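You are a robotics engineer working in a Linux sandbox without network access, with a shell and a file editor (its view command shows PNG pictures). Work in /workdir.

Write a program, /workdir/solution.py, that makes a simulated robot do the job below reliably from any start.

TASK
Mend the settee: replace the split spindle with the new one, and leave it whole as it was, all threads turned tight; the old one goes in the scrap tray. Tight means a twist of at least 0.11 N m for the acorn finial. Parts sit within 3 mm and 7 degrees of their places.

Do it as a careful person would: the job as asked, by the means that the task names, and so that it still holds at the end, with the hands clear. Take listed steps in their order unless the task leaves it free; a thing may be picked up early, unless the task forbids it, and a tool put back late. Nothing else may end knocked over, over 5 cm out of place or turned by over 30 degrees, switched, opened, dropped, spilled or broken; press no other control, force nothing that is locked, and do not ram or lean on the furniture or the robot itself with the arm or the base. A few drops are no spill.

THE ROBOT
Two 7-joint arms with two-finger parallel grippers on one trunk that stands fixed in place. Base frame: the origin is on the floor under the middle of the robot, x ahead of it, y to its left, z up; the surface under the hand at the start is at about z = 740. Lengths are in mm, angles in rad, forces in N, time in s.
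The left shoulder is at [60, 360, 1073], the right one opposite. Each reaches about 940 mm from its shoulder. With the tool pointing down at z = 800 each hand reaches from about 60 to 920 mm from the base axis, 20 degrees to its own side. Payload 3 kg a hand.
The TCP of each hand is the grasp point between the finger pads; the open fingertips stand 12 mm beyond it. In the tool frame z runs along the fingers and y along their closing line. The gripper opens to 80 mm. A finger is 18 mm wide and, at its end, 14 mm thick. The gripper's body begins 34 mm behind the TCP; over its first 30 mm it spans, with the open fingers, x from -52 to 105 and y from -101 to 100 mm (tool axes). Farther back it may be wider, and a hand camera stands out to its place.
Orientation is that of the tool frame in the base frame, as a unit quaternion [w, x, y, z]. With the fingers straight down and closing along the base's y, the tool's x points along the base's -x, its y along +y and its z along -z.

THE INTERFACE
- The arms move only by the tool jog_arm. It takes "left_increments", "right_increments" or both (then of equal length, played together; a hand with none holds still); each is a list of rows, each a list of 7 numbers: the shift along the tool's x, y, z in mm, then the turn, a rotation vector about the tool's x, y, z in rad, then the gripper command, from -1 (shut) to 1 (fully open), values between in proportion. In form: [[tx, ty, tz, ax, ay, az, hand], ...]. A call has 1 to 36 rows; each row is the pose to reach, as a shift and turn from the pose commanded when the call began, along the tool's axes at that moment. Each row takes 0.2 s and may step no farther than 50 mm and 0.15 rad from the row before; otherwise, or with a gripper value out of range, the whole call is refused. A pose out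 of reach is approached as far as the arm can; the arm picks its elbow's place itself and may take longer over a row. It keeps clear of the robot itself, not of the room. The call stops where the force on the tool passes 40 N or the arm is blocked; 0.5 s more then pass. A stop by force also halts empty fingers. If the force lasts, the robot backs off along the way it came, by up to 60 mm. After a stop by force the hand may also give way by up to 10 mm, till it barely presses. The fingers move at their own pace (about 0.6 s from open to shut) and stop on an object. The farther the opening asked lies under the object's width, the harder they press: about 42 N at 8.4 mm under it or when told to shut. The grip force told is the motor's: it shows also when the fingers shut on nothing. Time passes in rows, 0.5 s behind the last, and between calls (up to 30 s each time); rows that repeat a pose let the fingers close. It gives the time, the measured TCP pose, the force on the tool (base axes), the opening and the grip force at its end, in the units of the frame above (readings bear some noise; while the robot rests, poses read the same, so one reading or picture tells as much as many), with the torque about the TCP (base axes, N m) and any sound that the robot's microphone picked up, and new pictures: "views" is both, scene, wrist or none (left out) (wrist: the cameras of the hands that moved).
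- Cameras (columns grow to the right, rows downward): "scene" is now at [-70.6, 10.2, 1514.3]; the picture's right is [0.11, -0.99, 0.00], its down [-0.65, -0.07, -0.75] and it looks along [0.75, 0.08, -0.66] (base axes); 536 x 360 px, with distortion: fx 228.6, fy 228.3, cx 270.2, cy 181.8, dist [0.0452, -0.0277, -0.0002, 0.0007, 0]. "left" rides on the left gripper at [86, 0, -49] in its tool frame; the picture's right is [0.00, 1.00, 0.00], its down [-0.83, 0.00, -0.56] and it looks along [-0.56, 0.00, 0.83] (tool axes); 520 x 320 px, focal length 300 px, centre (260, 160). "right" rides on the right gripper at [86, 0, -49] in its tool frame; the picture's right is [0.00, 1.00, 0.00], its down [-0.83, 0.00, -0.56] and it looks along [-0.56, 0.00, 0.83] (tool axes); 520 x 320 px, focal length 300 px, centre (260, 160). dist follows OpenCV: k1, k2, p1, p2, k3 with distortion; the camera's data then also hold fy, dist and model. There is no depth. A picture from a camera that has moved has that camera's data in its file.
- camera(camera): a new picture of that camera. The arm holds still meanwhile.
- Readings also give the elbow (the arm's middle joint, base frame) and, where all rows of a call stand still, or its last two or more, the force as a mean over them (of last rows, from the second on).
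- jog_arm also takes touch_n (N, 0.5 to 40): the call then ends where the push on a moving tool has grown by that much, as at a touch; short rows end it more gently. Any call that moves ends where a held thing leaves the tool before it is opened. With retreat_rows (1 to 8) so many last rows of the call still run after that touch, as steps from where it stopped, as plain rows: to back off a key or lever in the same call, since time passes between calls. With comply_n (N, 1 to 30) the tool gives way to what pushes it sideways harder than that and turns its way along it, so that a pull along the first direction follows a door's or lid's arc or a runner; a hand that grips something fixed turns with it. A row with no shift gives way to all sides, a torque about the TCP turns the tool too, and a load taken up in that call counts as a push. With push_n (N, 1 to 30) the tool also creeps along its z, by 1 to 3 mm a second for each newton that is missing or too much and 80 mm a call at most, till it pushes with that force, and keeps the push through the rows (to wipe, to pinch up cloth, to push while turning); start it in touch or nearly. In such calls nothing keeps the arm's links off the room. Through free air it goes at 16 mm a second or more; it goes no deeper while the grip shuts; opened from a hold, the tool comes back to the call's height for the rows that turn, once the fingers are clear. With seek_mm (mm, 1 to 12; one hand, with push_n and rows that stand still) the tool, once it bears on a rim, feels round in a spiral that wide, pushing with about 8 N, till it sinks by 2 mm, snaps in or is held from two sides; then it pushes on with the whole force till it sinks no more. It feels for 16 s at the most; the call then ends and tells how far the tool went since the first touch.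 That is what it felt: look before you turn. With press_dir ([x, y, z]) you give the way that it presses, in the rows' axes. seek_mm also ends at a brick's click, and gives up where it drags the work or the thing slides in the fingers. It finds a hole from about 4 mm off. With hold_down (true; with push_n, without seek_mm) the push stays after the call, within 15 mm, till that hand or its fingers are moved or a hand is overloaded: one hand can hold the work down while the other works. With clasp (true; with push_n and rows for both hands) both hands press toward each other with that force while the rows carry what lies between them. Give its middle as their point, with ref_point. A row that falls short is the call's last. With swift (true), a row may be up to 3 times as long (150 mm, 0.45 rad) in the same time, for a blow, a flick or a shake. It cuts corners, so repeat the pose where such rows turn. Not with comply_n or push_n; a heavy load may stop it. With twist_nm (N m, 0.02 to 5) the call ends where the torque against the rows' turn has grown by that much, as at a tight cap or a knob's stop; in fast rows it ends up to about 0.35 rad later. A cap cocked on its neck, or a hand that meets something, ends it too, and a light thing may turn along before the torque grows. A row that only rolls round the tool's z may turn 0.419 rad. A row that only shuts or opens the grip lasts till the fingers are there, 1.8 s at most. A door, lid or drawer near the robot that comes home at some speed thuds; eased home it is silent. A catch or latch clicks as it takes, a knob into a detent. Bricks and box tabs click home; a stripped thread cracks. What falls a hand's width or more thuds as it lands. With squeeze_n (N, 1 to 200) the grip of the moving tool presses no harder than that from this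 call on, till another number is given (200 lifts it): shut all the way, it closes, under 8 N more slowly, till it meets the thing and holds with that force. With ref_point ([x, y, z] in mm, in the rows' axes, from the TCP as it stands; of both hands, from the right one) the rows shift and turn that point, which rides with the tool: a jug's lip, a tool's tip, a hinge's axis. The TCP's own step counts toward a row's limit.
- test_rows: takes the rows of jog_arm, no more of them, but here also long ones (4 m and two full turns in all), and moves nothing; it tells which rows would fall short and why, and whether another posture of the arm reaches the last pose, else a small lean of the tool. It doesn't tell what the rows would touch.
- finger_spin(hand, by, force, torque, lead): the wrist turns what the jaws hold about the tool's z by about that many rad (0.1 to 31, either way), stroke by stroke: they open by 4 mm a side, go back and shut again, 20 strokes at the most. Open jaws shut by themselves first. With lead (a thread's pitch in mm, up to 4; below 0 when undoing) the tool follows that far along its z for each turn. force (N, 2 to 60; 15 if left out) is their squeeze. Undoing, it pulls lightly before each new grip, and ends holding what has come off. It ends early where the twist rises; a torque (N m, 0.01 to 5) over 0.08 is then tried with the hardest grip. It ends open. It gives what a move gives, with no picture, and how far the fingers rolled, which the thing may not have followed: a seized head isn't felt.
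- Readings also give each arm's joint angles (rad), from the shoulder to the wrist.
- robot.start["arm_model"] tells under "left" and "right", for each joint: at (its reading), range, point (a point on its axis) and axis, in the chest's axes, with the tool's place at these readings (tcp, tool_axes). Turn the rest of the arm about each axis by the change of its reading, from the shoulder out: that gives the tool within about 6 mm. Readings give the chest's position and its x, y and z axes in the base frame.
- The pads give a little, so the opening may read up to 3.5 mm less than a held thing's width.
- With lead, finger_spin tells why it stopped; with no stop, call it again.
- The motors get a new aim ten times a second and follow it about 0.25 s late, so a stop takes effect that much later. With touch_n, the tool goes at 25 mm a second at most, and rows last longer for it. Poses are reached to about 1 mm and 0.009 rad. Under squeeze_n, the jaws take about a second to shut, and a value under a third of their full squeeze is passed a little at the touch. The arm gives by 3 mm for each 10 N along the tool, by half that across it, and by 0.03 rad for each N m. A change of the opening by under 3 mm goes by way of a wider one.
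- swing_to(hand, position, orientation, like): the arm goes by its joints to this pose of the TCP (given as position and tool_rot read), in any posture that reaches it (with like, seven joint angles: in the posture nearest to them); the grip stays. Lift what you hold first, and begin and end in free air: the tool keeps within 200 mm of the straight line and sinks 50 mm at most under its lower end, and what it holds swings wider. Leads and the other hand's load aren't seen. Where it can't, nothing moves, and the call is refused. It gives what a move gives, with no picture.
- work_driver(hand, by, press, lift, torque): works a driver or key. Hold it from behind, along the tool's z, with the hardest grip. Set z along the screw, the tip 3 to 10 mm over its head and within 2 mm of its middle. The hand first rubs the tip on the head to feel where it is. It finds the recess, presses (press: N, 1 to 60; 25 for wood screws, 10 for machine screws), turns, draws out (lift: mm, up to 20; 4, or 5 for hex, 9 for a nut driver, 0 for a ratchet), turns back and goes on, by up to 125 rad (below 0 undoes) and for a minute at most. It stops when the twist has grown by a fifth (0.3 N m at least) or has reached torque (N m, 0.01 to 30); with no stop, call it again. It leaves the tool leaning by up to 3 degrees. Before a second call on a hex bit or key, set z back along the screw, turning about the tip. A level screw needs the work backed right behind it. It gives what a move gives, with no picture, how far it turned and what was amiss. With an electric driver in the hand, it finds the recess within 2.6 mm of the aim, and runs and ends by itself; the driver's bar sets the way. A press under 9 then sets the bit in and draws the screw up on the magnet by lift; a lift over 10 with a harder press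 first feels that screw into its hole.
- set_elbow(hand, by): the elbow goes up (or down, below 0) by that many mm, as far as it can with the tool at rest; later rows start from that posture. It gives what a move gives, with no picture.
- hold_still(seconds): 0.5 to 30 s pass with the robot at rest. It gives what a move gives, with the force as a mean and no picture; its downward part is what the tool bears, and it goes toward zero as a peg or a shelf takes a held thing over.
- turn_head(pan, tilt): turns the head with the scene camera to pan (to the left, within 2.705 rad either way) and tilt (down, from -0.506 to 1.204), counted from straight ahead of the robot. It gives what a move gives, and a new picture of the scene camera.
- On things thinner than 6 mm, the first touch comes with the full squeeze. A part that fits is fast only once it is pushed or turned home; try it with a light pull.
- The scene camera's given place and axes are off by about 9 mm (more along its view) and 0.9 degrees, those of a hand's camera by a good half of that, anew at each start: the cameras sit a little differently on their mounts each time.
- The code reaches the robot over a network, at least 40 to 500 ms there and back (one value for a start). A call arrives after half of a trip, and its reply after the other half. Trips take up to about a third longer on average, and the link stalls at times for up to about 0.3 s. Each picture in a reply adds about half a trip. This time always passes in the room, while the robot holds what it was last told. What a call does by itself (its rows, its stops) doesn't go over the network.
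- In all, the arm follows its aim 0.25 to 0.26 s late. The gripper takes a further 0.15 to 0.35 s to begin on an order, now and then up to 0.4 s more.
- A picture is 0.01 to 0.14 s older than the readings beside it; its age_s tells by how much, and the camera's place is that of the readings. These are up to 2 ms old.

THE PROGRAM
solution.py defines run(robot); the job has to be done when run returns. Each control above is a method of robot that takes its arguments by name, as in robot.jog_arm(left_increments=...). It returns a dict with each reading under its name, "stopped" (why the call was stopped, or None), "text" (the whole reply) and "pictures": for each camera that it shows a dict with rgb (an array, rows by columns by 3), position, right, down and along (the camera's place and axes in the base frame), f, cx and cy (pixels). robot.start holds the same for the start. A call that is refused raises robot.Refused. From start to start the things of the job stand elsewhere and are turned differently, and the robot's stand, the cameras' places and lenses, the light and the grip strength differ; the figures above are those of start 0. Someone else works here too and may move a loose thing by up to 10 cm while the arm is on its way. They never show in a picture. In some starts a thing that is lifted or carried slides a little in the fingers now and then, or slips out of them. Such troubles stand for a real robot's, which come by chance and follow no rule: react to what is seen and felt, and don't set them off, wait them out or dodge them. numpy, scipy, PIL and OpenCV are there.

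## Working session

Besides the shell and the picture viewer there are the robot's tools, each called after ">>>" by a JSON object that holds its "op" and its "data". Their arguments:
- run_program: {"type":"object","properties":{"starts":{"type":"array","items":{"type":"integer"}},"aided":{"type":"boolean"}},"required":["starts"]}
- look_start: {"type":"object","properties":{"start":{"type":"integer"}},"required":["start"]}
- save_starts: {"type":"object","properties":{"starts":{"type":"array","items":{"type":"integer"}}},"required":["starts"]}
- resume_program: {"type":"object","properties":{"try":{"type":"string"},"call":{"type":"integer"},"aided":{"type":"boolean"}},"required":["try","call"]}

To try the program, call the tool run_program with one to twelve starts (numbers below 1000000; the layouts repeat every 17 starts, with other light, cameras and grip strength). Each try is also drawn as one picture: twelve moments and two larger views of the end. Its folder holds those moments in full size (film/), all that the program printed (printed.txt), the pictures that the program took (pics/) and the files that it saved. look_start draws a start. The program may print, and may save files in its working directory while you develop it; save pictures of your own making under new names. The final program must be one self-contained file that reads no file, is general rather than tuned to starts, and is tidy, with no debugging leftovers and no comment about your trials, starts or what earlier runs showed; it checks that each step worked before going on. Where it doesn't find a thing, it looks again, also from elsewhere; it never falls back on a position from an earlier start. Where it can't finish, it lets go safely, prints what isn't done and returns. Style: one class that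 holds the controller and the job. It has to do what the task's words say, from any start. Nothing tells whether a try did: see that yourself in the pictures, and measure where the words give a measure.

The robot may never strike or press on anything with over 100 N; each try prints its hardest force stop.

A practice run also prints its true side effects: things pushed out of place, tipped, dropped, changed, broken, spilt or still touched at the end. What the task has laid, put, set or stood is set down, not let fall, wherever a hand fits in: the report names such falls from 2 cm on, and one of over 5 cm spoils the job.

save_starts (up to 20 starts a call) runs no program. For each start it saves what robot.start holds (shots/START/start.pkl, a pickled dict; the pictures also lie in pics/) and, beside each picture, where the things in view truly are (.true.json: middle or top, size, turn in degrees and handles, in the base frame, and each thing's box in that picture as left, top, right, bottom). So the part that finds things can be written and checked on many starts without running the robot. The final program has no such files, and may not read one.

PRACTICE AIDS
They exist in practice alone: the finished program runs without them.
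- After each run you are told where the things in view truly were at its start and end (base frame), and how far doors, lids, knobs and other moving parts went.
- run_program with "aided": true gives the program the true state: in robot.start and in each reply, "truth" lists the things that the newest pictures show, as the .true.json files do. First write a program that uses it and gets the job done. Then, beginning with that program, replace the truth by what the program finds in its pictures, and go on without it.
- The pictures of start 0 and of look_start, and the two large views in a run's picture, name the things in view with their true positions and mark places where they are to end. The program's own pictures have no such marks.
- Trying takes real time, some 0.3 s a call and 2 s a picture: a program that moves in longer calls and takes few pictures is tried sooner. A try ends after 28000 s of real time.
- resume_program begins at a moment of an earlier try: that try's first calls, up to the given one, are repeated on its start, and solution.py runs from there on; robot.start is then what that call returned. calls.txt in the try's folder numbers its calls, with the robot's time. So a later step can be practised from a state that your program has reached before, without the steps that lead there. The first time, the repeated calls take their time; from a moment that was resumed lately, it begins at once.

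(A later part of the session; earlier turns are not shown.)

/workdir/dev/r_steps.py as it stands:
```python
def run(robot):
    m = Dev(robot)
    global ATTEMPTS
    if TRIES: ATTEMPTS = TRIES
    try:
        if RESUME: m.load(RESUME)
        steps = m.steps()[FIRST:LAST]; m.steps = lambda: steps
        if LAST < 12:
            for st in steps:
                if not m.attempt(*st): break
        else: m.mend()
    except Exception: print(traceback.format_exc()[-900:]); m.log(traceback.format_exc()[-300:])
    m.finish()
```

```bash
cd /workdir && cat src/h_handle.py
```

```text
    def review(self):
        """Look the settee over, and bring the places of its movable parts up to date."""
        views = [self.look_at_settee((30 * self.sign, 0, 130), 340, 0.2 * self.sign, 0.85)]
        if not self.follow_settee(views):
            views = self.look_around(self.where("settee")[:3, 3], 520, (-0.4, 1.0), (0.4, 1.3))
            if not self.follow_settee(views):
                raise RuntimeError("the settee is not to be found")
        views.append(self.look_at_settee((105 * self.sign, -10, 160), 220, 0.8 * self.sign, 0.45))
        play = {"settee": SLID, "crest rail": (0, 0, 3, 0, 0.03, 0), self.bobbin: RISEN,
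                self.arm_rest: HINGED, self.finial: RISEN, self.far_finial: RISEN,
                "new spindle": np.add(LEANING, RISEN)}
        play = {name: play[name] for name in play if name in self.fitted()}
        fit = self.refit(views, play)
        if match(fit, self.arm_rest) < 0.5:
            swings = [self.arm_rest_at(swing, 0, 0) for swing in np.arange(-0.24, 1.5, 0.08)]
            self.likeliest(self.arm_rest, [self.where(self.arm_rest), *swings], views, HINGED)
            fit = self.refit(views, play)
        if match(fit, "settee", "crest rail") < 0.6:
            raise RuntimeError("the settee has moved")
        return fit

    def seat_of(self, name):
        """The point where a part belongs."""
        return apply(self.where("settee"), SEATS.get(name, self.socket)[:3, 3])

    def astray(self, name, point=(0, 0, 0)):
        """How far a point of a fitted part is from its proper place, in the settee's axes."""
        seat = SEATS.get(name, self.socket)
        return apply(self.poses[name], point) - apply(seat, point)

    # ------------------------------------------------------------------------ handling

    def pick_grasp(self, name, poses, opening, costs=0.0, onward=None, hands=None):
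        """Choose a hand and one of some tool poses on a thing; gives that in its frame, or None.

        onward(grasp) gives the tool poses that would put it where it is to go, and their costs.
        """
        runs = [[backed(pose, distance) for distance in (HOVER, 30, 0)] for pose in poses]
        grasps, later, totals = inv(self.where(name)) @ np.array(poses), {}, {}
        for hand in hands or self.free_hands():
            rates = self.rate(hand, runs, opening, costs, [name])
            for k in np.flatnonzero(np.isfinite(rates)):
                kind = hand, tuple(grasps[k, 2, :3].round(2))
                if onward and kind not in later:
                    goals, fees = onward(right_way_up(name, grasps[k]))
                    later[kind] = min(self.rate(hand, descents(goals), opening, fees, [name],
                                                least=3))
                totals[hand, k] = rates[k] + later.get(kind, 0)
        if min(totals.values(), default=np.inf) == np.inf:
            return None
        hand, k = min(totals, key=totals.get)
        self.use(hand)
        return grasps[k]

    def reach_for(self, name, grasp, opening):
        """Bring the open fingers round a thing, with a last look at it on the way."""
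        if grasp is None:
            raise RuntimeError(f"no hand can get at the {name}")
        self.grip(opening)
        self.go(backed(self.where(name) @ grasp, HOVER))
        mover = self.parents[name] or name
        spreads = {mover: SLID if mover == "settee" or self.lies(name) else (6, 6, 0, 0, 0, 0)}
        if name == self.arm_rest:
            spreads[name] = HINGED
        fit = self.refit([self.picture()], spreads)
        if (match(fit, mover) < (0.4 if self.lies(mover) else 0.55)
                or fit.found[name] < 0.35 * fit.expected[name] - 2):
            raise RuntimeError(f"the {name} is not where it was")
        pose = self.where(name) @ grasp
        self.settle(backed(pose, 35))
        if not self.glide(pose, touch_n=5):
            self.bumps.append(pose)
            raise RuntimeError(f"the hand met something on its way to the {name}")

    def take(self, name, *widths):
        """Shut the fingers on a thing, which should hold them apart by one of its widths."""
        self.grip(0)
        if not min(widths) - 4.5 < self.opening(self.hand) < max(widths) + 2:
            raise RuntimeError(f"the fingers did not close on the {name}")
        self.note(name, self.where(name), self.hand)
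        self.poses[name] = inv(right_way_up(name, self.grasp_on(name)))
        self.poses[name][1, 3] = 0      # the fingers centre it

    def pick_up(self, name, onward, leans=(0.3, 0.45, 0.6, 0.15), hands=None, makeshift=False):
        """Lift a loose part, in a grasp that suits what comes next; False if there is none.

        A makeshift grasp may take a lying part askew, or a standing one high up.
        """
        place, size = self.where(name), np.ptp(body_of(name), axis=0)
        widths = (15, size.max()) if makeshift else (size[0],)
        if self.lies(name):
            points, leans = [self.foot_of(name) + 17.5 * UP], (-0.85, -0.7, -0.4, 0, 0.25, 0.45)
            headings = heading_of(place[:3, 2]) + COMPASS[::2 if makeshift else 8]
        else:
            heights = (9, 13) if makeshift else [6 * ("spindle" in name)]
            points, headings = apply(place, np.outer(heights, UP)), COMPASS
        poses = [tool_at(point, *way) for point in points for way in lattice(headings, leans)]
        opening = min(max(widths) + 14, 80)
        costs = (np.tile(0.15 * np.arange(len(leans)), len(points) * len(headings))
                 + self.crowding(name, np.array(poses), opening))
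        grasp = self.pick_grasp(name, poses, opening, costs, onward, hands)
        if grasp is not None:
            self.reach_for(name, grasp, opening)
            self.take(name, *widths)
            self.carry(raised(self.aims[self.hand], HOVER + 20))
        return grasp is not None

    def crowding(self, name, poses, opening):
        """Costs of grasps on a loose part, for the unknown things near it, which may be tall.

        Grasps are barred that would meet a low thing, that would shut on something else as well,
        or that close the same way as a failed one.
        """
        posts = [Piece("clutter", CLUTTER_POST, HIDDEN, frame(place))
                 for place in self.clutter.get(name, ())]
        barred, *close = (hand_gaps(frame(-more * UP) @ poses, opening, posts) < 1
                          for more in (0, 20, 40))
        for closing in np.arange(opening - 15, 18, -15):
            barred |= hand_gaps(poses, closing, posts + self.others([name])) < 0
        for bump in self.bumps:
            barred |= ((norm(poses[:, :3, 3] - bump[:3, 3], axis=1) < 25)
                       & (np.abs(poses[:, :3, 1] @ bump[:3, 1]) > 0.95))
        return np.where(barred, np.inf, np.mean(close, axis=0))

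    def fetch(self, name, onward, **options):
        """Pick up a loose part; as long as it rests badly for what comes next, move it first."""
        for _ in range(6):
            if self.pick_up(name, onward, **options):
                return
            self.move_aside(name)
        raise RuntimeError(f"there is no good grasp on the {name}")

    def move_aside(self, name):
        """Take a loose part to a free spot; if the settee is in the way, shift that meanwhile."""
        def room(settee):
            foot = apply(inv(settee), self.foot_of(name))
            return norm(np.maximum(np.abs(foot[:2]) - SEAT_HALF, 0))

        spots, place = self.free_spots(name), self.where("settee")
        onward = partial(self.restings, name, spots[::4])
        while not (self.pick_up(name, onward) or self.pick_up(name, onward, makeshift=True)):
            needed = max(room(self.where("settee")) + 45, 70)
            if needed < 170 and self.foot_of(name)[2] < self.table + 50:
                self.shift_settee(lambda settee: room(settee) > needed, name)
                self.find(name)
            elif name in self.clutter:
                del self.clutter[name]      # it may be flat, or a shadow; the hand will feel it
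            else:
                raise RuntimeError(f"no hand can get at the {name}")
        self.set_down(name, spots)
        self.return_settee(place)

    def carry(self, *poses, **options):
        """Glide with a thing in the fingers, and make sure that it is still there."""
        arrived = self.glide(*poses, **options)
        self.check_hold()
        return arrived

    def check_hold(self):
        if self.opening(self.hand) < 9:
            raise RuntimeError(f"the {self.held()[0]} slipped out of the fingers")

    def let_go(self, name, opening, parent=None):
        self.note(name, self.where(name), parent)
        self.grip(opening)
        self.glide(backed(self.aims[self.hand], HOVER))

    def grasp_on(self, name):
        return inv(self.poses[name])

    def see_in_hand(self, name, view, spreads=None):
        """Measure how the held thing sits in the fingers, and with it what else is asked for."""
        return self.refit([view], {name: GRIPPED, "settee": SLID, **(spreads or {})})

    def restings(self, name, spots, grasp):
        """Tool poses, and costs, that set a part on a spot, upright and easy to retake at best."""
        leans = np.arange(-17, 10) * 0.05
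        rests = np.array(FINIAL_TILTS if "finial" in name else [np.pi / 2])
        downs = touchdowns(name, grasp, lattice([0], leans))
        tilts = np.arccos(np.clip(downs[:, 2, :3] @ grasp[2, :3], -1, 1))
        off = np.abs(tilts[:, None] - rests)
        grounded = hand_gaps(downs, 0, [Piece("table", SLAB, HIDDEN, np.eye(4))]) < 3.5
        costs = (4 * rests + off + 20 * (off > 0.33)).min(1) + 100 * grounded
        best = costs.argmin()
        poses = touchdowns(name, grasp, lattice(COMPASS[::2], [leans[best]]))
        if tilts[best] > 0.8:
            retakes = [tool_at(18 * UP, heading_of(axis), -0.85)
                       for axis in poses[:, :3, :3] @ grasp[2, :3]]
        else:
            retakes = [tool_at(20 * UP, heading) for heading in COMPASS[::2]]
        runs = [[frame(spot) @ backed(pose, distance) for distance in (HOVER, 0)]
                for spot in spots for pose in retakes]
        later = np.minimum(self.rate(self.hands_for(self.finial)[0], runs, 42, 0.0, [name]), 5)
        return ([frame(spot) @ pose for spot in spots for pose in poses],
                costs[best] + later + 0.003 * np.arange(len(runs)))

    def set_down(self, name, spots):
        """Set the held part on one of some spots of the table, and see how it has come to rest."""
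        poses, costs = self.restings(name, spots, self.grasp_on(name))
        opening = min(self.opening(self.hand) + 15, 80)
        pose = poses[self.choose(descents(poses), opening, costs, without=[name], least=3)]
        self.go(raised(pose, HOVER))
        if not self.carry(raised(pose, 12), touch_n=3):
            raise RuntimeError("something is in the way on the table")
        if self.carry(raised(pose, -8), step=2, touch_n=2.5):
            raise RuntimeError("the table was not felt")
        self.let_go(name, opening)
        if not self.examine(name, self.where(name)):
            self.find(name)

    def seatings(self, name, grasp):
        """Tool poses, and costs, that hold a part at its seat; a finial has to be in line."""
        asides = np.arange(28) * np.pi / 14
        askew = "finial" in name and grasp[2, 2] > -0.99
        poses = [upright_over(grasp, self.seat_of(name), self.facing() + aside) for aside in asides]
        return poses, np.inf if askew else 0.3 * (1 - np.cos(asides))

    def layings(self, name, grasp):
        """Tool poses, and costs, that lay a part in the tray, flat enough not to fall over."""
        poses = touchdowns(name, grasp, lattice(COMPASS, np.arange(-5, 3) * 0.15))
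        steep = np.abs(poses[:, 2, :3] @ grasp[2, :3])
        return (frame(apply(self.where("scrap tray"), 4.5 * UP)) @ poses,
                np.where(steep < 0.62, 2 * steep, np.inf))

    def seating(self, name):
        """The tool pose that seats the held part, with the hand on its present heading."""
        return upright_over(self.grasp_on(name), self.seat_of(name),
                            heading_of(self.aims[self.hand][:3, 1]) - np.pi / 2)

    def bring_over_seat(self, name):
        poses, costs = self.seatings(name, self.grasp_on(name))
        number = self.choose(descents(poses), self.opening(self.hand) + 15, costs, without=[name])
        self.go(raised(poses[number], HOVER))
        self.aim(name, HOVER)

    def aim(self, name, height):
        """Hold a part over its seat, and see where both are; it may have slid in the fingers."""
        self.check_hold()
        self.settle(raised(self.seating(name), height))
        self.check_hold()
        view, before = self.picture(), self.poses[name]
        self.likeliest(name, [raised(self.where(name), -drop) for drop in (0, *range(3, 17, 2))],
                       [view], (1, 1.5, 1, 0, 0, 0))
        fit = self.see_in_hand(name, view)
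        if match(fit, name) < 0.4:
            self.poses[name] = before
            raise RuntimeError(f"the {name} is not made out between the fingers")
        self.poses[name][1, 3] = 0      # the fingers centre it
        if match(fit, "settee", "crest rail") < 0.55:
            raise RuntimeError("the settee is not where it was")

    def feel_in(self, name):
        """Lower the held spindle into its hole; if it meets the rim, look again and try around."""
        for offset in ((0, 0, 0), (0, 0, 0), *ring(2.5, count=6)[[0, 2, 4, 1, 3, 5]]):
            self.aim(name, TENON + 10)
            pose = frame(offset) @ self.seating(name)
            self.settle(raised(pose, TENON + 7))
            self.carry(raised(pose, -6), step=2, touch_n=13)
            if self.tool(self.hand)[2, 3] < pose[2, 3] + TENON - 4.5:
                return
            self.carry(raised(self.aims[self.hand], 8))
        raise RuntimeError("it did not go into its hole")

    def pull_out(self, name, onward):
        """Draw a spindle up out of the seat."""
        poses = [tool_at(apply(self.where(name), 6 * UP), self.facing() + aside, lean)
                 for aside, lean in lattice(np.arange(-4, 5) * 0.25, [0.45, 0.6, 0.3])]
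        costs = np.tile([0, 0.1, 0.4], 9)
        self.reach_for(name, self.pick_grasp(name, poses, 36, costs, onward), 36)
        self.take(name, 19)
        if not self.comes_away(name):
            raise RuntimeError(f"the {name} does not come out")
        self.carry(raised(self.aims[self.hand], HOVER - 15))

    def move_settee(self, goals):
        """Lift the settee a little by its crest rail, and shift it to the first goal in reach."""
        rail = self.where("crest rail")
        grasps = [tool_at((0, 0, 4), *way) for way in lattice([0, np.pi], [-0.3, -0.45])]
        options = list(product(np.array(goals) @ inv(self.where("settee")), grasps))
        runs = [[backed(rail @ grasp, HOVER), rail @ grasp, move @ rail @ grasp]
                for move, grasp in options]
        costs = np.arange(len(runs)) // len(grasps)
        move, grasp = options[self.choose(runs, 44, costs, without=self.fitted())]
        self.reach_for("crest rail", grasp, 44)
        self.grip(0)
        if not 17 < self.opening(self.hand) < 24:
            raise RuntimeError("the fingers did not close on the crest rail")
        start, tool = self.aims[self.hand], self.tool(self.hand)
        self.glide(raised(start, 5), raised(move @ start, 5), move @ start, step=4)
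        place = self.tool(self.hand) @ inv(tool) @ self.where("settee")
        self.note("settee", frame((*place[:2, 3], self.table), turn(z=heading_of(place[:3, 0]))))
        self.grip(44)
        self.glide(backed(self.aims[self.hand], HOVER))
        self.review()

    def return_settee(self, place):
        corners = body_of("settee")
        if norm(apply(place, corners) - apply(self.where("settee"), corners), axis=1).max() > 20:
            self.move_settee([place])

    def shift_settee(self, suits, over=None):
        """Move the settee to the nearest free place that suits; it may pass over one thing."""
        def cost(goal):
            blocked = (np.abs(apply(inv(goal), clutter)[:, :2]) < SEAT_HALF + 12).all(1).any()
            return norm(apply(goal, corners) - apply(place, corners)) + 1000 * blocked

        place = self.where("settee")
        views = self.look_around(place[:3, 3], 480, (-0.4, 1.2), (0.4, 1.35))
        clutter = self.clutter_around(place[:3, 3], 300, views)
        corners = lattice([-125, -60, 0, 60, 125], [-56, 0, 56], [10, 70])
        moves = lattice(range(-160, 121, 4), range(-160, 161, 8), np.arange(-3, 4) * 0.05)
        goals = sorted((frame(place[:3, 3] + (x, y, 0), turn(z=a) @ place[:3, :3])
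                        for x, y, a in moves), key=cost)
        around = self.others([*self.fitted(), over]) + self.sheet
        free = gaps(np.array([apply(goal, corners) for goal in goals]), 0, around).min(1) > 15
        goals = [goal for goal in compress(goals, free) if suits(goal)]
        if not goals:
            raise RuntimeError("there is no room to move the settee")
        self.move_settee([goals[k] for k in np.geomspace(1, len(goals), 40).astype(int) - 1])

    def hands_for(self, finial):
        """The hand on a finial's side of the table, and the other one."""
        across = self.where("settee")[1, 0] * SEATS[finial][0, 3]
        return HANDS if across > 0 else HANDS[::-1]

    def hold_settee(self, finial):
        """Keep the settee from turning along with a finial: the idle hand clasps the other one."""
        worker, self.holder = self.hands_for(finial)
        name = self.far_finial if finial == self.finial else self.finial
        place, post = self.seat_of(name), self.seat_of(finial)
        ways = lattice([0, -0.25, 0.25], [0.45, 0.3, 0.15])
        poses = [tool_at(self.where(name)[:3, 3], heading_of(post - place) + aside, lean)
                 for aside, lean in ways]
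        apart = hand_gaps(poses, 48, [Piece("hand", HAND_SWEEP, HIDDEN, tool_at(post, 0))])
        costs = np.where(apart > 30, -apart / 30, np.inf)
        self.hand = self.holder
        self.reach_for(name, self.pick_grasp(name, poses, 48, costs), 48)
        self.grip(31)
        self.hand = worker

    def release_settee(self):
        if self.holder:
            self.hand = self.holder
            self.grip(48)
            self.glide(backed(self.aims[self.hand], HOVER + 30), touch_n=15)
            self.go(HOMES[self.hand])
            self.hand, self.holder = other_hand(self.hand), None

    def reach_for_finial(self, name):
        poses = [tool_at(self.where(name)[:3, 3], heading) for heading in COMPASS]
        self.reach_for(name, self.pick_grasp(name, poses, 48, hands=self.hands_for(name)[:1]), 48)

    def comes_away(self, name):
        """Whether the part in the fingers lifts without the settee; if not, they go back."""
        start = self.aims[self.hand]
        lifted = self.glide(raised(start, 6 if "finial" in name else TENON + 5), step=2, touch_n=12)
        if lifted and self.weigh() < LOAD:
            return True
        self.glide(start)
        return False

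    def centre_on(self, name):
        """Note that turning a finial has drawn its post under the hand."""
        drift = self.tool(self.hand)[:3, 3] - self.seat_of(name)
        self.note("settee", frame(drift * (1, 1, 0)) @ self.where("settee"))
        self.note(name, self.where("settee") @ raised(SEATS[name], drift[2]), "settee")

    def leave_finial(self, name):
        """Draw back from a finial that was turned, and see how high it stands on its post."""
        self.centre_on(name)
        self.grip(48)
        self.release_settee()
        self.glide(backed(self.aims[self.hand], HOVER))
        view = self.look_at_settee(SEATS[name][:3, 3] * (0.7, 1, 0.75), 270, 0, 0.65)
        if not self.follow_settee([view]) or match(self.refit([view], {name: RISEN}), name) <= 0.5:
            raise RuntimeError(f"the {name} is not seen on its post")
        return self.astray(name)[2]

    def turn_tight(self, name):
        """Run a finial down its thread in quick strokes, then turn it slowly till it is tight."""
        self.hold_settee(name)
        for _ in range(14):
            if self.wrist() > WOUND - 0.5 or self.grips[self.hand] > -1:
                self.regrip(-WOUND)
            if self.roll(WOUND - self.wrist(), twist_nm=0.07):
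                continue
            if self.wrist() > WOUND - 0.4:
                self.regrip(WOUND - 1.5)
            twists = []
            while len(twists) < 2 or (len(twists) < 8 and np.mean(twists[-2:]) > 0.05):
                self.roll(0.065)
                twists.append(self.now[f"{self.hand}_ft_torque"][2])
                if twists[-1] > 2 * TIGHT or (len(twists) > 3 and np.mean(twists[-3:]) > TIGHT):
                    if self.leave_finial(name) > 1.5:
                        raise RuntimeError("it is tight but not screwed home")
                    return
        raise RuntimeError("it does not get tight")

    def arm_rest_at(self, swing, lift=None, tilt=None):
        """A pose of the arm rest on its post; by default, one that clears the spindle's tip."""
        lift = np.interp(swing, (0.6, 0.8), (10.5, 4)) if lift is None else lift
        tilt = np.interp(swing, (0.6, 0.8), (0.044, 0)) if tilt is None else tilt
        return self.where("settee") @ raised(SEATS[self.arm_rest], lift) @ frame(
            R=turn(z=self.sign * swing) @ turn(x=-tilt))

    def swing(self):
        return self.sign * heading_of(self.poses[self.arm_rest][:3, 0])

    def swing_arm_rest(self, goal):
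        """Take the arm rest, lift it and swing it round its post; gives the grasp on it."""
        def path():
            return np.array([self.arm_rest_at(first, tilt=0),
                             *map(self.arm_rest_at, np.linspace(first, goal, 10))])

        first = self.swing()
        spindles = [name for name in self.fitted() if "spindle" in name]
        grasps = [tool_at((0, -out, 7 + 2 * lean), np.pi / 2, lean) for out, lean in
                  ((72, 0.2), (76, 0.1), (70, 0.3), (79, 0), (70, 0.42), (62, 0.42), (60, 0.55),
                   (85, 0.1), (88, 0.1))]
        poses = self.where(self.arm_rest) @ np.array(grasps)
        clear = hand_gaps(poses, 44, self.pieces(spindles)) > 1
        costs = np.where(clear, 0.1 * np.arange(len(grasps)), np.inf)
        runs = [[backed(pose, HOVER), *path() @ grasp] for pose, grasp in zip(poses, grasps)]
        grasp = grasps[self.choose(runs, 44, costs, without=[self.arm_rest, *spindles])]
        self.reach_for(self.arm_rest, grasp, 44)
        self.settle(self.where(self.arm_rest) @ grasp)
        self.take(self.arm_rest, 26)
        if not self.carry(*path() @ grasp, step=7, touch_n=9):
            raise RuntimeError("the arm rest is stuck")
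        self.poses[self.bobbin] = raised(SEATS[self.bobbin], 10.5 * (goal == 0))
        self.poses["crest rail"] = SEATS["crest rail"] @ frame(5 * UP, turn(y=-0.04 * self.sign))
        return grasp
```

```bash
cd /workdir && cat src/i_steps.py
```

```text
    # ------------------------------------------------------------------------ the steps

    def bring_near(self):
        """If a finial is out of reach from above, shift the settee by as little as will do."""
        def farthest(place):
            ways = [self.from_shoulder(self.hands_for(name)[0], apply(place, SEATS[name][:3, 3]))
                    for name in (self.finial, self.far_finial)]
            return max(norm(way[:2]) for way in ways)

        if farthest(self.where("settee")) > REACH:
            self.shift_settee(lambda place: farthest(place) < REACH - 15)
        if farthest(self.where("settee")) > REACH:
            raise RuntimeError("a finial is still out of reach")

    def ease_far_finial(self):
        """A little play at this end lets the crest rail tilt."""
        self.bring_near()
        self.reach_for_finial(self.far_finial)
        self.hold_settee(self.far_finial)
        for _ in range(1 if self.failures and self.astray(self.far_finial)[2] > 0.7 else 2):
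            self.regrip(WOUND)
            self.roll(-2 * WOUND)
        if self.leave_finial(self.far_finial) < 1.2:
            raise RuntimeError("it did not come loose")

    def unscrew(self, name):
        """Undo a finial stroke by stroke, till a light pull brings it away."""
        self.reach_for_finial(name)
        self.hold_settee(name)
        rise = self.astray(name)[2]
        while rise < 12:
            self.regrip(WOUND)
            self.roll(-2 * WOUND)
            rise += PITCH * WOUND / np.pi
            if rise > 6.5 and self.comes_away(name):
                self.centre_on(name)
                self.note(name, self.where(name), self.hand)
                self.release_settee()
                self.carry(raised(self.aims[self.hand], 30))
                return
        raise RuntimeError(f"the {name} does not come off")

    def take_finial_off(self):
        name = self.finial
        if self.parents[name] is None:
            self.find(name)
            if self.foot_of(name)[2] > self.table + 50 or self.in_tray(name):
                self.move_aside(name)
        elif self.held():
            self.set_down(name, self.free_spots(name))
        else:
            self.bring_near()
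            spots = self.free_spots(name)
            self.unscrew(name)
            self.set_down(name, spots)

    def swing_arm_rest_out(self):
        self.review()
        if self.swing() < SWUNG - 0.15:
            grasp = self.swing_arm_rest(SWUNG)
            self.carry(self.arm_rest_at(SWUNG, 0) @ grasp, step=2, touch_n=4)
            self.let_go(self.arm_rest, 44, "settee")
            if match(self.review(), self.arm_rest) < 0.5 or self.swing() < SWUNG - 0.15:
                raise RuntimeError("it does not stand aside")

    def scrap_split_spindle(self):
        name = "split spindle"
        if self.failures:
            self.find("scrap tray")
        if self.parents[name] == "settee":
            self.pull_out(name, partial(self.layings, name))
        elif not self.held():
            self.find(name)
            if not self.in_tray(name):
                self.fetch(name, partial(self.layings, name))
        if self.held():
            self.lay_in_tray(name)
            if not (self.examine(name, self.where(name)) and self.in_tray(name)):
                raise RuntimeError("it is not seen in the tray")

    def in_tray(self, name):
        return (np.abs(change(self.where("scrap tray"), self.where(name))[:2]) < (58, 43)).all()

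    def lay_in_tray(self, name):
        poses, costs = self.layings(name, self.grasp_on(name))
        opening = min(self.opening(self.hand) + 15, 80)
        pose = poses[self.choose(descents(poses), opening, costs, without=[name], least=3)]
        self.go(raised(pose, HOVER + 40))
        self.check_hold()
        tray = self.where("scrap tray")
        if not self.follow_tray([self.picture()]):
            raise RuntimeError("the tray is not where it was")
        pose = frame((self.where("scrap tray") - tray)[:3, 3]) @ pose
        self.carry(raised(pose, 35))
        self.carry(raised(pose, -4), touch_n=2)
        if self.tool(self.hand)[2, 3] > pose[2, 3] + 10:
            raise RuntimeError("something is in the way at the tray")
        self.note(name, self.where(name))
        self.grip(opening)
        self.glide(raised(self.aims[self.hand], HOVER + 20))

    def fit_new_spindle(self):
        name = "new spindle"
        if self.held() and self.failures % 2 == 0:
            self.set_down(name, self.free_spots(name))
        elif self.parents[name] is None and self.failures:
            self.swing_arm_rest_out()
            self.find(name)
        if self.parents[name] is None:
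            self.fetch(name, partial(self.seatings, name))
        elif not self.held() and self.astray(name)[2] > 2.5:
            self.pull_out(name, partial(self.seatings, name))
        if self.held():
            self.bring_over_seat(name)
            self.feel_in(name)
            self.let_go(name, 36, "settee")
            self.poses[name] = self.socket.copy()
        if match(self.review(), name) < 0.4 or self.astray(name)[2] > 2.5:
            raise RuntimeError("it does not stand in the seat")

    def swing_arm_rest_home(self):
        if self.parents["new spindle"] != "settee":
            self.fit_new_spindle()
        grasp = self.swing_arm_rest(0)
        self.see_in_hand(self.arm_rest, self.picture(), {"new spindle": LEANING})
        grasp = inv(self.poses[self.arm_rest])
        self.settle(self.arm_rest_at(0) @ grasp)
        self.carry(self.arm_rest_at(0, tilt=0) @ grasp, self.arm_rest_at(0, -2, 0) @ grasp,
                   step=2, touch_n=6)
        self.let_go(self.arm_rest, 44, "settee")
        self.poses[self.bobbin] = SEATS[self.bobbin].copy()
        self.review()
        if norm(self.astray(self.arm_rest, (0, -80, 0))) > 3.2:
            raise RuntimeError("it does not sit on the spindle")

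    def press_rail_down(self):
        end = np.array([105 * self.sign, 0, 0])
        if self.astray("crest rail", end)[2] > 1.2:
            poses = [self.where("crest rail") @ tool_at((78 * self.sign, 0, 27), heading, lean)
                     for heading in (0, np.pi) for lean in (0, -0.2, 0.2)]
            grasp = self.pick_grasp("crest rail", poses, 0, 0.5 * np.array([0, 1, 1, 0, 1, 1]))
            self.reach_for("crest rail", grasp, 0)
            above = self.aims[self.hand]
            self.glide(raised(above, -20), step=3, touch_n=10)
            self.glide(raised(above, 45))
            self.poses["crest rail"] = SEATS["crest rail"].copy()
            self.grip(48)
            self.review()
            if self.astray("crest rail", end)[2] > 2:
                raise RuntimeError("it stays up")

    def put_finial_on(self):
        name = self.finial
        if self.held():
            self.set_down(name, self.free_spots(name))
        elif self.parents[name] is None and self.failures:
            self.find(name)
        if self.parents[name] is None:
            self.bring_near()
            self.fetch(name, partial(self.seatings, name), leans=[0],
                       hands=self.hands_for(name)[:1])
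        elif self.failures % 2:
            self.reach_for_finial(name)
        else:
            self.unscrew(name)
        if self.held():
            self.set_on_post(name)
        self.turn_tight(name)

    def set_on_post(self, name):
        """Lower the held finial onto its post, and start it on its thread with one full stroke."""
        taken = self.poses[name].copy()
        self.bring_over_seat(name)
        self.aim(name, 22)
        slid = change(taken, self.poses[name])
        if norm(slid[:2]) > 4 or slid[2] < -11 or norm(slid[3:]) > 0.07:
            raise RuntimeError("it sits badly in the fingers")
        self.poses[name] = frame((taken[0, 3], 0, self.poses[name][2, 3]), taken[:3, :3])
        self.roll(-WOUND - self.wrist(), 0)
        pose = self.seating(name)
        self.settle(raised(pose, 14))
        if self.carry(pose, step=2, touch_n=4):
            raise RuntimeError("the post was not felt")
        self.roll(WOUND - self.wrist())
        if self.comes_away(name):
            raise RuntimeError("its thread did not catch")
        self.grip(40)
        self.glide(raised(self.aims[self.hand], min(slid[2], 0)))
        self.centre_on(name)

    def tighten_far_finial(self):
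        self.review()
        self.bring_near()
        self.reach_for_finial(self.far_finial)
        self.turn_tight(self.far_finial)

    def put_settee_back(self):
        self.return_settee(self.first_place)

    def inspect(self):
        fit = self.review()
        for name in (self.finial, self.far_finial, "crest rail", self.bobbin, self.arm_rest,
                     "new spindle"):
            if (self.parents[name] != "settee" or fit.found[name] < 0.3 * fit.expected[name]
                    or norm(self.astray(name, body_of(name).mean(0))) > 3):
                raise RuntimeError(f"the {name} is not in its place")

    def stand_down(self):
        """Set down whatever is still held, and take the hand clear."""
        for name in self.held():
            self.set_down(name, self.free_spots(name))
        self.go(HOMES[self.hand])

    # ------------------------------------------------------------------------ the whole job

    def withdraw(self):
        """Draw the hand back from whatever it was at; a loose part that it holds comes along."""
        self.release_settee()
        for name in self.held():
            at_seat = norm(self.where(name)[:3, 3] - self.seat_of(name)) < 15
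            if name != self.arm_rest and self.opening(self.hand) < 9:
                self.give_up_for_lost(name)
            elif name == self.arm_rest or (at_seat and not self.comes_away(name)):
                self.note(name, self.where(name), "settee")
        if self.held():
            self.glide(raised(self.aims[self.hand], HOVER), touch_n=8)
        else:
            self.grip(min(max(self.opening(self.hand) + 16, 36), 48))
            self.glide(backed(self.aims[self.hand], HOVER), touch_n=8)

    def give_up_for_lost(self, name):
        """Note that a part has fallen, to somewhere about below its last place."""
        self.note(name, frame((*self.where(name)[:2, 3], self.table), turn(y=np.pi / 2)))

    def take_stock(self):
        """Look the settee over: a part may have come off it, or have fallen back into its place."""
        needs = {}
        for name, rise in ((self.finial, 7), ("split spindle", 0), ("new spindle", 0)):
            off_seat = norm((self.foot_of(name) - self.seat_of(name))[:2])
            if self.parents[name] == "settee":
                needs[name], rise = (0.2, -3), self.astray(name)[2]
            elif self.parents[name] is None and off_seat < 20:
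                needs[name] = (0.5, 3)
            if name in needs:
                seat = self.where("settee") @ SEATS.get(name, self.socket)
                self.note(name, raised(seat, rise), "settee")
        fit = self.review()
        for name, (share, more) in needs.items():
            if fit.found[name] < share * fit.expected[name] + more:
                self.give_up_for_lost(name)

    def attempt(self, text, step):
        """Carry out a step, with fresh looks and other choices after any trouble."""
        for self.failures in range(ATTEMPTS):
            try:
                if self.failures:
                    self.withdraw()
                if self.failures and step not in (self.survey, self.withdraw, self.stand_down):
                    self.take_stock()
                step()
                return True
            except (RuntimeError, ValueError, self.robot.Refused) as trouble:
                print(f"Trying to {text}: {trouble}")
        return False

    def mend(self):
        steps = self.steps()
        while steps and self.attempt(*steps[0]):
            del steps[0]
        if steps:
            self.attempt("let go", self.withdraw)
        undone = [text for text, _ in steps]
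        if not self.attempt("take the hands clear", self.stand_down):
            undone.append("take the hands clear")
        print("Not done: " + "; ".join(undone) if undone else "The settee is mended.")

    def steps(self):
        return [("find the parts", self.survey),
                ("ease the far finial", self.ease_far_finial),
                ("take the near finial off", self.take_finial_off),
                ("swing the arm rest aside", self.swing_arm_rest_out),
                ("put the split spindle in the scrap tray", self.scrap_split_spindle),
                ("fit the new spindle", self.fit_new_spindle),
                ("put the arm rest back", self.swing_arm_rest_home),
                ("press the crest rail down", self.press_rail_down),
                ("screw the near finial on", self.put_finial_on),
                ("tighten the far finial", self.tighten_far_finial),
                ("put the settee back", self.put_settee_back),
                ("check the settee", self.inspect)]


def run(robot):
    Mender(robot).mend()
```

```bash
cd /workdir && ls runs/042_start108/ && ls runs/042_start108/pics | grep png | sed -n 30,75p | tr '\n' ' '; cat runs/042_start108/printed.txt; cat b.sh; ls *.py *.sh; cat r_steps.py 2>/dev/null | head -80
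```

```text
calls.txt
film
film.png
pics
printed.txt
solution.py
110_left.png 115_right.png 123_left.png 177_right.png 179_right.png 181_right.png 183_right.png 185_right.png 189_right.png 207_right.png 209_right.png 212_right.png 231_right.png 239_right.png 243_right.png 246_right.png 250_left.png 261_left.png 266_left.png 276_left.png 278_left.png 282_right.png 295_right.png 304_right.png 307_right.png 311_right.png 313_right.png 316_right.png 330_right.png 332_right.png 335_right.png 348_right.png 350_right.png 353_right.png 368_right.png 370_right.png 373_right.png 383_right.png 385_right.png 388_right.png 402_right.png 405_right.png 408_right.png 420_right.png 422_right.png 428_left.png Trying to put the arm rest back: it does not sit on the spindle
Trying to put the arm rest back: the fingers did not close on the right arm rest
Trying to put the arm rest back: the fingers did not close on the right arm rest
Trying to put the arm rest back: the fingers did not close on the right arm rest
Trying to put the arm rest back: the fingers did not close on the right arm rest
Trying to put the arm rest back: the fingers did not close on the right arm rest
Trying to put the arm rest back: the fingers did not close on the right arm rest
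Trying to put the arm rest back: the fingers did not close on the right arm rest
Not done: put the arm rest back; press the crest rail down; screw the near finial on; tighten the far finial; put the settee back; check the settee
#!/bin/bash
# b.sh runner [python assignments]
cd /workdir; r=$1; shift
{ cat src/*.py dev/dbg.py dev/$r.py; echo "RESUME=None;FIRST=0;LAST=99;TRIES=0"; for a in "$@"; do echo "$a"; done; } > solution.py
python3 -c "import solution" && date
b.sh
e40.py
e41.py
e42.py
e43.py
e44.py
e_tmp.py
ed.py
lg.sh
lib.py
mk.sh
p1.py
p2.py
p3.py
plan.py
plan2.py
rect.py
shapefit.py
sheet.py
show.py
solution.py
t1.py
t10.py
t11.py
t12.py
t13.py
t14.py
t15.py
t16.py
t17.py
t18.py
t19.py
t2.py
t20.py
t21.py
t22.py
t23.py
t3.py
t30.py
t31.py
t32.py
t33.py
t34.py
t35.py
t36.py
t37.py
t38.py
t39.py
t4.py
t40.py
t5.py
t6.py
t7.py
t8.py
t9.py
tr.sh
```

```bash
cd /workdir && cat src/a_head.py src/b_geom.py src/c_model.py src/e_arm.py
```

```text
"""Mend the settee: swap its split arm spindle for the new one.

One finial is eased and the other taken off.  That frees the arm rest to be lifted off the
split spindle and swung aside on its post, with the bobbin and the crest rail left in place.
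The spindles are swapped, and the same steps are then taken backwards.  While one hand turns
a finial, the other one clasps the second finial so that the settee cannot turn along.

Parts are located by fitting a 3-D model of them to the colour edges in the hand cameras'
pictures; the same fit calibrates those cameras.  Lengths are in mm and angles in rad.
"""
from collections import Counter, namedtuple
from functools import lru_cache, partial
from itertools import chain, compress, product

import cv2
import numpy as np
from numpy.linalg import inv, norm
from scipy import ndimage
from scipy.sparse.csgraph import dijkstra
from scipy.spatial.transform import Rotation

# ---------------------------------------------------------------------------- geometry

UP = np.array([0.0, 0.0, 1.0])
COMPASS = np.arange(16) * np.pi / 8


def unit(v):
    v = np.asarray(v, float)
    return v / norm(v, axis=-1, keepdims=True)


def wrap(angle):
    return (angle + np.pi) % (2 * np.pi) - np.pi


def heading_of(v):
    return np.arctan2(v[1], v[0])


def turn(x=0.0, y=0.0, z=0.0):
    """The rotation matrix of a rotation vector."""
    return cv2.Rodrigues(np.array([x, y, z], float))[0]


def frame(position=(0, 0, 0), R=np.eye(3)):
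    T = np.eye(4)
    T[:3, :3], T[:3, 3] = R, position
    return T


def nudge(six):
    """The pose change given by a shift and a rotation vector."""
    return frame(six[:3], turn(*six[3:]))


def change(start, end):
    """The shift and rotation vector that lead from one pose to another, in the first's axes."""
    T = inv(start) @ end
    return np.concatenate([T[:3, 3], Rotation.from_matrix(T[:3, :3]).as_rotvec()])


def apply(T, points):
    return np.asarray(points, float) @ T[:3, :3].T + T[:3, 3]


def raised(T, height):
    return frame(T[:3, 3] + height * UP, T[:3, :3])


def backed(T, distance):
    """A tool pose drawn back along its fingers."""
    return T @ frame(-distance * UP)


def tool_at(position, heading, lean=0.0):
    """A tool pose with the fingers down, leant so that they point towards the heading."""
    return frame(position, turn(z=heading) @ turn(y=np.pi - lean))


def upright_over(grasp, place, heading):
    """The tool pose that holds a thing upright at a place, with the hand on a heading."""
    return frame(place, turn(z=heading + np.pi / 2 - heading_of(grasp[:3, 1]))) @ grasp


def descents(poses):
    """For each tool pose, the run of poses that leads straight down to it."""
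    return [[raised(pose, height) for height in (60, 25, 0)] for pose in poses]


def lattice(*axes):
    return np.array(np.meshgrid(*axes, indexing="ij"), float).reshape(len(axes), -1).T


def places_around(centre, span, step):
    """Points on a level square grid."""
    offsets = np.arange(-span, span + 0.1, step)
    return centre + lattice(offsets, offsets, [0])


def cheapest_way(costs, passable):
    """The cheapest chain of passable legs from node 0 to node 1, as its nodes; None if none."""
    costs = costs.copy()
    while True:
        totals, previous = dijkstra(costs, indices=0, return_predecessors=True)
        if totals[1] == np.inf:
            return None
        way = [1]
        while way[0] != 0:
            way.insert(0, int(previous[way[0]]))
        shut = [leg for leg in zip(way, way[1:]) if not passable(*sorted(leg))]
        if not shut:
            return way
        for a, b in shut:
            costs[a, b] = costs[b, a] = np.inf


def ring(radius, height=0.0, count=12):
    a = np.arange(count) * 2 * np.pi / count
    return np.column_stack([radius * np.cos(a), radius * np.sin(a), np.full(count, height)])


# ---------------------------------------------------------------------------- the parts

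Shape = namedtuple("Shape", "rings low high rounding holds")
Piece = namedtuple("Piece", "name shape paint pose")
BLUE, PLAIN, WARM, HIDDEN = 1, 0, -1, 9     # the first three: the sign of blue minus red


def lathe(*profile):
    """A turned shape, from (height, radius) pairs."""
    z, r = np.array(profile, float).T
    rings = np.array([ring(radius, height, 24) for height, radius in profile])
    return Shape(rings, rings.min((0, 1)), rings.max((0, 1)), r.max(),
                 lambda P: np.hypot(P[..., 0], P[..., 1]) <= np.interp(P[..., 2], z, r))


def plank(x, y, z, cut=0.0):
    """A box over three ranges, with its upright corners cut off by so much."""
    (x0, x1), (y0, y1) = sorted(x), sorted(y)
    corners = [(x0, y0), (x1, y0), (x1, y1), (x0, y1)]
    if cut:
        corners = [(x0 + cut, y0), (x1 - cut, y0), (x1, y0 + cut), (x1, y1 - cut),
                   (x1 - cut, y1), (x0 + cut, y1), (x0, y1 - cut), (x0, y0 + cut)]
    rings = np.array([[(*corner, height) for corner in corners] for height in z], float)
    return Shape(rings, rings.min((0, 1)), rings.max((0, 1)), cut,
                 lambda P: np.minimum(P[..., 0] - x0, x1 - P[..., 0])
                 + np.minimum(P[..., 1] - y0, y1 - P[..., 1]) >= cut)


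def parts(shape, paint, places=((0, 0, 0),), R=np.eye(3)):
    return [(shape, paint, frame(place, R)) for place in places]


def spindle(paint):
    body = lathe((-23, 7.5), (-19.2, 7.5), (-15.8, 6), (-6, 9.5), (6, 9.5), (15.8, 6),
                 (19.2, 7.5), (23, 7.5))
    return (parts(body, paint) + parts(lathe((-34, 2.6), (-32.5, 4), (-23, 4)), WARM)
            + parts(lathe((23, 4), (32.5, 4), (34, 2.6)), WARM))


# The settee's origin lies under the middle of its seat; x runs to its right, y to its back.
SIDES = {"left": -1, "right": 1}
SEAT_HALF, SEAT_TOP, TENON, PITCH = np.array([122, 56]), 84, 11, 1.25
BLOCK_TOP = 22      # of the block in which the new spindle stands
LEG = lathe((0, 6), (40, 10.7), (51, 7.4), (57.5, 9.7), (68, 9.7))
STUB = lathe((0, 8.3), (3.6, 8.3), (7, 6.4), (14, 10.6), (21.5, 11), (39, 6.4), (42.5, 8.4),
             (46, 8.4))
ROD = lathe((0, 5.9), (4, 5.9), (8, 4.8), (39, 7.9), (69, 7.9), (100, 4.8), (104, 5.9), (108, 5.9))
BOBBIN = lathe((0, 9), (3.7, 9), (7.5, 6.9), (18.4, 9.9), (31.6, 9.9), (42.5, 6.9), (46.3, 9),
               (50, 9))
FINIAL = lathe((-20, 10.5), (-16, 10.5), (-12.4, 8.6), (-7.5, 14), (4.3, 14), (15, 3))
FINIAL_TILTS = (0, np.pi / 2, 2.36)     # it can rest on its foot, its belly or its cone
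PARTS = {
    "settee": parts(plank((-122, 122), (-56, 56), (68, SEAT_TOP)), BLUE)
    + parts(LEG, BLUE, lattice([-100, 100], [-42, 42], [0]))
    + parts(lathe((-42, 3.9), (42, 3.9)), BLUE, lattice([-100, 100], [0], [36]), turn(x=np.pi / 2))
    + parts(lathe((-100, 3.9), (100, 3.9)), BLUE, [(0, 0, 36)], turn(y=np.pi / 2))
    + parts(ROD, BLUE, lattice([-63, -21, 21, 63], [40], [SEAT_TOP]))
    + parts(STUB, BLUE, lattice([-105, 105], [40], [SEAT_TOP]))
    + parts(lathe((130, 4), (222, 4)), PLAIN, lattice([-105, 105], [40], [0])),
    "crest rail": parts(plank((-127, 127), (-11, 11), (-11, 11)), BLUE),
    "split spindle": spindle(PLAIN),
    "new spindle": spindle(BLUE),
    "scrap tray": parts(plank((-65, 65), (-2, 2), (0, 26)), HIDDEN, lattice([0], [-48, 48], [0]))
    + parts(plank((-2, 2), (-50, 50), (0, 26)), HIDDEN, lattice([-63, 63], [0], [0])),
}
SEATS = {"crest rail": frame((0, 40, 203))}     # where each part sits on the whole settee
for word, sign in SIDES.items():
    for kind, made_of, y, z in (
            ("spindle", spindle(BLUE), -40, 107),
            ("arm rest", parts(plank((-13, 13), (-96, 16), (-6, 6), 7), BLUE), 40, 136),
            ("bobbin", parts(BOBBIN, WARM), 40, 142),
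            ("finial", parts(FINIAL, WARM), 40, 234)):
        PARTS[f"{word} {kind}"] = made_of
        SEATS[f"{word} {kind}"] = frame((105 * sign, y, z))

# Marks are groups of (cue, weight, points): what a thing's pictures should show, and where.
SETTEE_MARKS = (
    ("blue", 1.0, np.vstack([lattice([-100, -35, 35, 100], [-40, 25], [80]),
                             lattice([-110, -55, 0, 55, 110], [40], [203]),
                             lattice([-63, -21, 21, 63], [40], [140]),
                             lattice([-105, 105], [-35, 10], [136])])),
    ("yellow", 0.8, lattice([-105, 105], [40], [167, 230])),
    ("blue", -0.5, np.vstack([lattice([-150, 150], [-40, 40], [76]),
                              lattice([-70, 70], [-85, 85], [76])])))
TRAY_RIM = np.vstack([lattice(np.linspace(-50, 50, 6), [-45, 45], [18]),
                      lattice([-60, 60], np.linspace(-35, 35, 5), [18])])
TRAY_MARKS = (("dark", 1.0, TRAY_RIM), ("dark", -0.5, TRAY_RIM[::2] * (1.4, 1.5, 0)),
              ("dark", -0.4, lattice([-25, 25], [-10, 10], [4])))
SHEET, SHEET_LEAN = plank((0, 150), (-240, 240), (-100, 310)), frame(R=turn(y=0.52))
SHEET_FOOT = lattice([0], np.linspace(-195, 195, 14), [0])
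SHEET_FACE = lattice([0], [-200, -100, 0, 100, 200], [60, 140, 220])
SHEET_MARKS = (("paper", 0.7, apply(SHEET_LEAN, SHEET_FOOT + 8 * UP)),
               ("paper", 0.3, apply(SHEET_LEAN, SHEET_FACE)),
               ("paper", -0.8, SHEET_FOOT - (9, 0, 0)),
               ("paper", -0.2, lattice([5], [-230, 230], [0])))
SPOT = np.vstack([ring(12, count=4), ring(35), ring(60, count=16), ring(100)])
SPOT_MARKS = (("bare", 1.0, SPOT),)
CLUTTER_MARKS = (("busy", 1.0, ring(5, 7, 6)),)
CLUTTER_POST = lathe((0, 6), (20, 6))       # what is assumed to stand where those marks are seen
SPINDLE_CORE = np.vstack([lattice([0], [0], [-20, -11, 11, 20]), ring(6, count=4)])
SPINDLE_HALO = np.vstack([ring(17, -15, 6), ring(17, 15, 6), lattice([0], [0], [-42, 42])])
SPINDLE_TIPS = lattice([0], [0], [-31, -27, 27, 31])
NEW_MARKS = (("blue", 1.0, SPINDLE_CORE), ("blue", -0.7, SPINDLE_HALO), ("wood", 0.3, SPINDLE_TIPS))
SPLIT_MARKS = (("wood", 1.0, SPINDLE_TIPS), ("wood", -0.7, SPINDLE_HALO),
               ("wood", -0.7, SPINDLE_CORE), ("blue", -0.5, SPINDLE_CORE),
               ("dark", 0.3, SPINDLE_CORE))
FINIAL_MARKS = (("yellow", 1.0, np.vstack([ring(8, -18, 4), ring(11, -2, 6), [(0, 0, 11)]])),
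                ("yellow", -0.7, np.vstack([ring(20, -2, 8), ring(13, 14, 4), ring(6, -26, 3)])))
MARKS = {"new spindle": NEW_MARKS, "split spindle": SPLIT_MARKS,
         "left finial": FINIAL_MARKS, "right finial": FINIAL_MARKS}


# ---------------------------------------------------------------------------- the arms

HANDS = ("left", "right")
CAMERA_AT, CAMERA_DIP = np.array([86.0, 0.0, -49.0]), 0.9725    # the dip with the fingers down
PALM = np.vstack([lattice([-14, 14], np.linspace(-89, 89, 11), [-48, -70, -91], [14]),
                  lattice([-39], [-6, 6], [-52, -72], [13]),
                  lattice([0], [-62, 62], [-128], [34]),
                  [(90, 0, -58, 24), (55, 0, -65, 20), (0, 0, -135, 50), (0, 0, -210, 55)]])
FINGER = np.array([(-3, 7, 5, 7), (3, 7, 5, 7), (0, 9, -6, 10), (0, 12, -17, 12), (0, 14, -28, 13)])
HAND_BULK = (plank((-12, 12), (-55, 55), (-34, 12)), plank((-52, 112), (-30, 30), (-110, -34)),
             plank((-30, 30), (-103, 103), (-165, -34)), lathe((-330, 65), (-100, 65)))
FOREARM_RADII = (65, 65, 65, 65, 56, 52, 52)     # five balls from elbow to wrist, two beside that
TRUNK = plank((-300, 95), (-320, 320), (0, 1120))
SLAB = plank((-500, 500), (-500, 500), (-100, 0))      # a table top through the origin
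HAND_SWEEP = lathe((-300, 120), (12, 120))      # the room that a hand needs to roll in


def other_hand(hand):
    return HANDS[hand == "left"]


def hand_balls(opening):
    """Balls (x, y, z, radius) that cover a hand, in its tool frame."""
    finger = FINGER + (0, opening / 2, 0, 0)
    return np.vstack([PALM, finger, finger * (1, -1, 1, 1)])


def balls_of(pieces):
    """Balls that cover turned pieces."""
    return np.array([(*apply(piece.pose, (0, 0, z)), r) for piece in pieces
                     for r, _, z in piece.shape.rings[:, 0]]).reshape(-1, 4)


def gaps(centres, radii, pieces):
    """How far each ball stays from the nearest piece."""
    nearest = np.full(centres.shape[:-1], np.inf)
    for piece in pieces:
        low, high, rounding = piece.shape.low, piece.shape.high, piece.shape.rounding
        out = np.abs(apply(inv(piece.pose), centres) - (low + high) / 2) - (high - low) / 2
        aside = norm(np.maximum(out[..., :2] + rounding, 0), axis=-1) - rounding
        nearest = np.minimum(nearest, np.hypot(np.maximum(aside, 0), np.maximum(out[..., 2], 0)))
    return nearest - radii


def hand_gaps(poses, opening, pieces):
    """How far a hand stays from some pieces, in each of some tool poses."""
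    balls = hand_balls(opening)
    centres = np.array([apply(pose, balls[:, :3]) for pose in poses])
    return gaps(centres, balls[:, 3], pieces).min(1)


def hand_pieces(pose):
    return [Piece("hand", shape, HIDDEN, pose) for shape in HAND_BULK]


def viewpoint(target, distance, heading, dip):
    """The tool pose whose camera looks at a point along a heading, so far below the horizon."""
    along = turn(z=heading) @ (np.cos(dip), 0, -np.sin(dip))
    return tool_at(target - distance * along, heading, CAMERA_DIP - dip) @ frame(-CAMERA_AT)


def rolls(angle, lead, grip):
    """Rows that roll the tool about its z and go along it by the lead with each turn."""
    return [[0, 0, lead * a / (2 * np.pi), 0, 0, a, grip]
            for a in np.linspace(0, angle, int(abs(angle) / 0.415) + 2)[1:]]


def forward(model, q):
    """Joint points, joint axes and tool poses for a batch of joint angles (chest frame)."""
    R, t = np.tile(np.eye(3), (len(q), 1, 1)), np.zeros((len(q), 3))
    points, axes = [], []
    for j, (point, axis) in enumerate(zip(np.array(model["point"]), unit(model["axis"]))):
        points.append(R @ point + t)
        axes.append(R @ axis)
        R = R @ Rotation.from_rotvec(np.outer(q[:, j] - model["at"][j], axis)).as_matrix()
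        t = points[-1] - R @ point
    tools = np.tile(np.eye(4), (len(q), 1, 1))
    tools[:, :3, :3], tools[:, :3, 3] = R @ np.array(model["tool_axes"]).T, R @ model["tcp"] + t
    return np.stack(points, 1), np.stack(axes, 1), tools


def inverse(model, poses):
    """Elbow-up joint angles for a batch of tool poses (chest frame), and their ease.

    The ease is the angle left to the nearest limit or singular posture; -1 out of reach.
    """
    low, high = np.array(model["range"]).T
    bearing = heading_of((poses[:, :3, 3] - model["point"][0]).T)
    heading = heading_of(poses[:, :2, 1].T) - np.pi / 2
    sense, middle = np.sign(model["axis"][0][2]), (low[6] + high[6]) / 2
    q = np.tile([0.0, 0.2, 0.0, 1.7, 0.0, 1.2, 0.0], (len(poses), 1))
    q[:, 0], q[:, 6] = bearing * sense, middle + wrap((bearing - heading) * sense - middle)
    for step in range(36):
        points, axes, tools = forward(model, q)
        twist = Rotation.from_matrix(poses[:, :3, :3] @ tools[:, :3, :3].transpose(0, 2, 1))
        error = np.hstack([(poses - tools)[:, :3, 3] / 400, twist.as_rotvec()])
        J = np.concatenate([np.cross(axes, tools[:, None, :3, 3] - points) / 400, axes], 2)
        solver = J @ inv(J.transpose(0, 2, 1) @ J + 1e-3 * np.eye(6))
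        pull = -q * [0.0, 0.0, 0.5, 0.0, 0.08, 0.0, 0.0] * (step < 28)
        move = pull + np.einsum("nji,ni->nj", solver, error - np.einsum("nji,nj->ni", J, pull))
        q = np.clip(q + np.clip(move, -0.3, 0.3), low + 0.05, high - 0.05)
    low[3], high[3], low[5] = 0.5, 2.88, 0.12
    ease = np.minimum(q - low, high - q).min(1)
    return q, np.where(norm(error, axis=1) < 3e-3, ease, -1)
```

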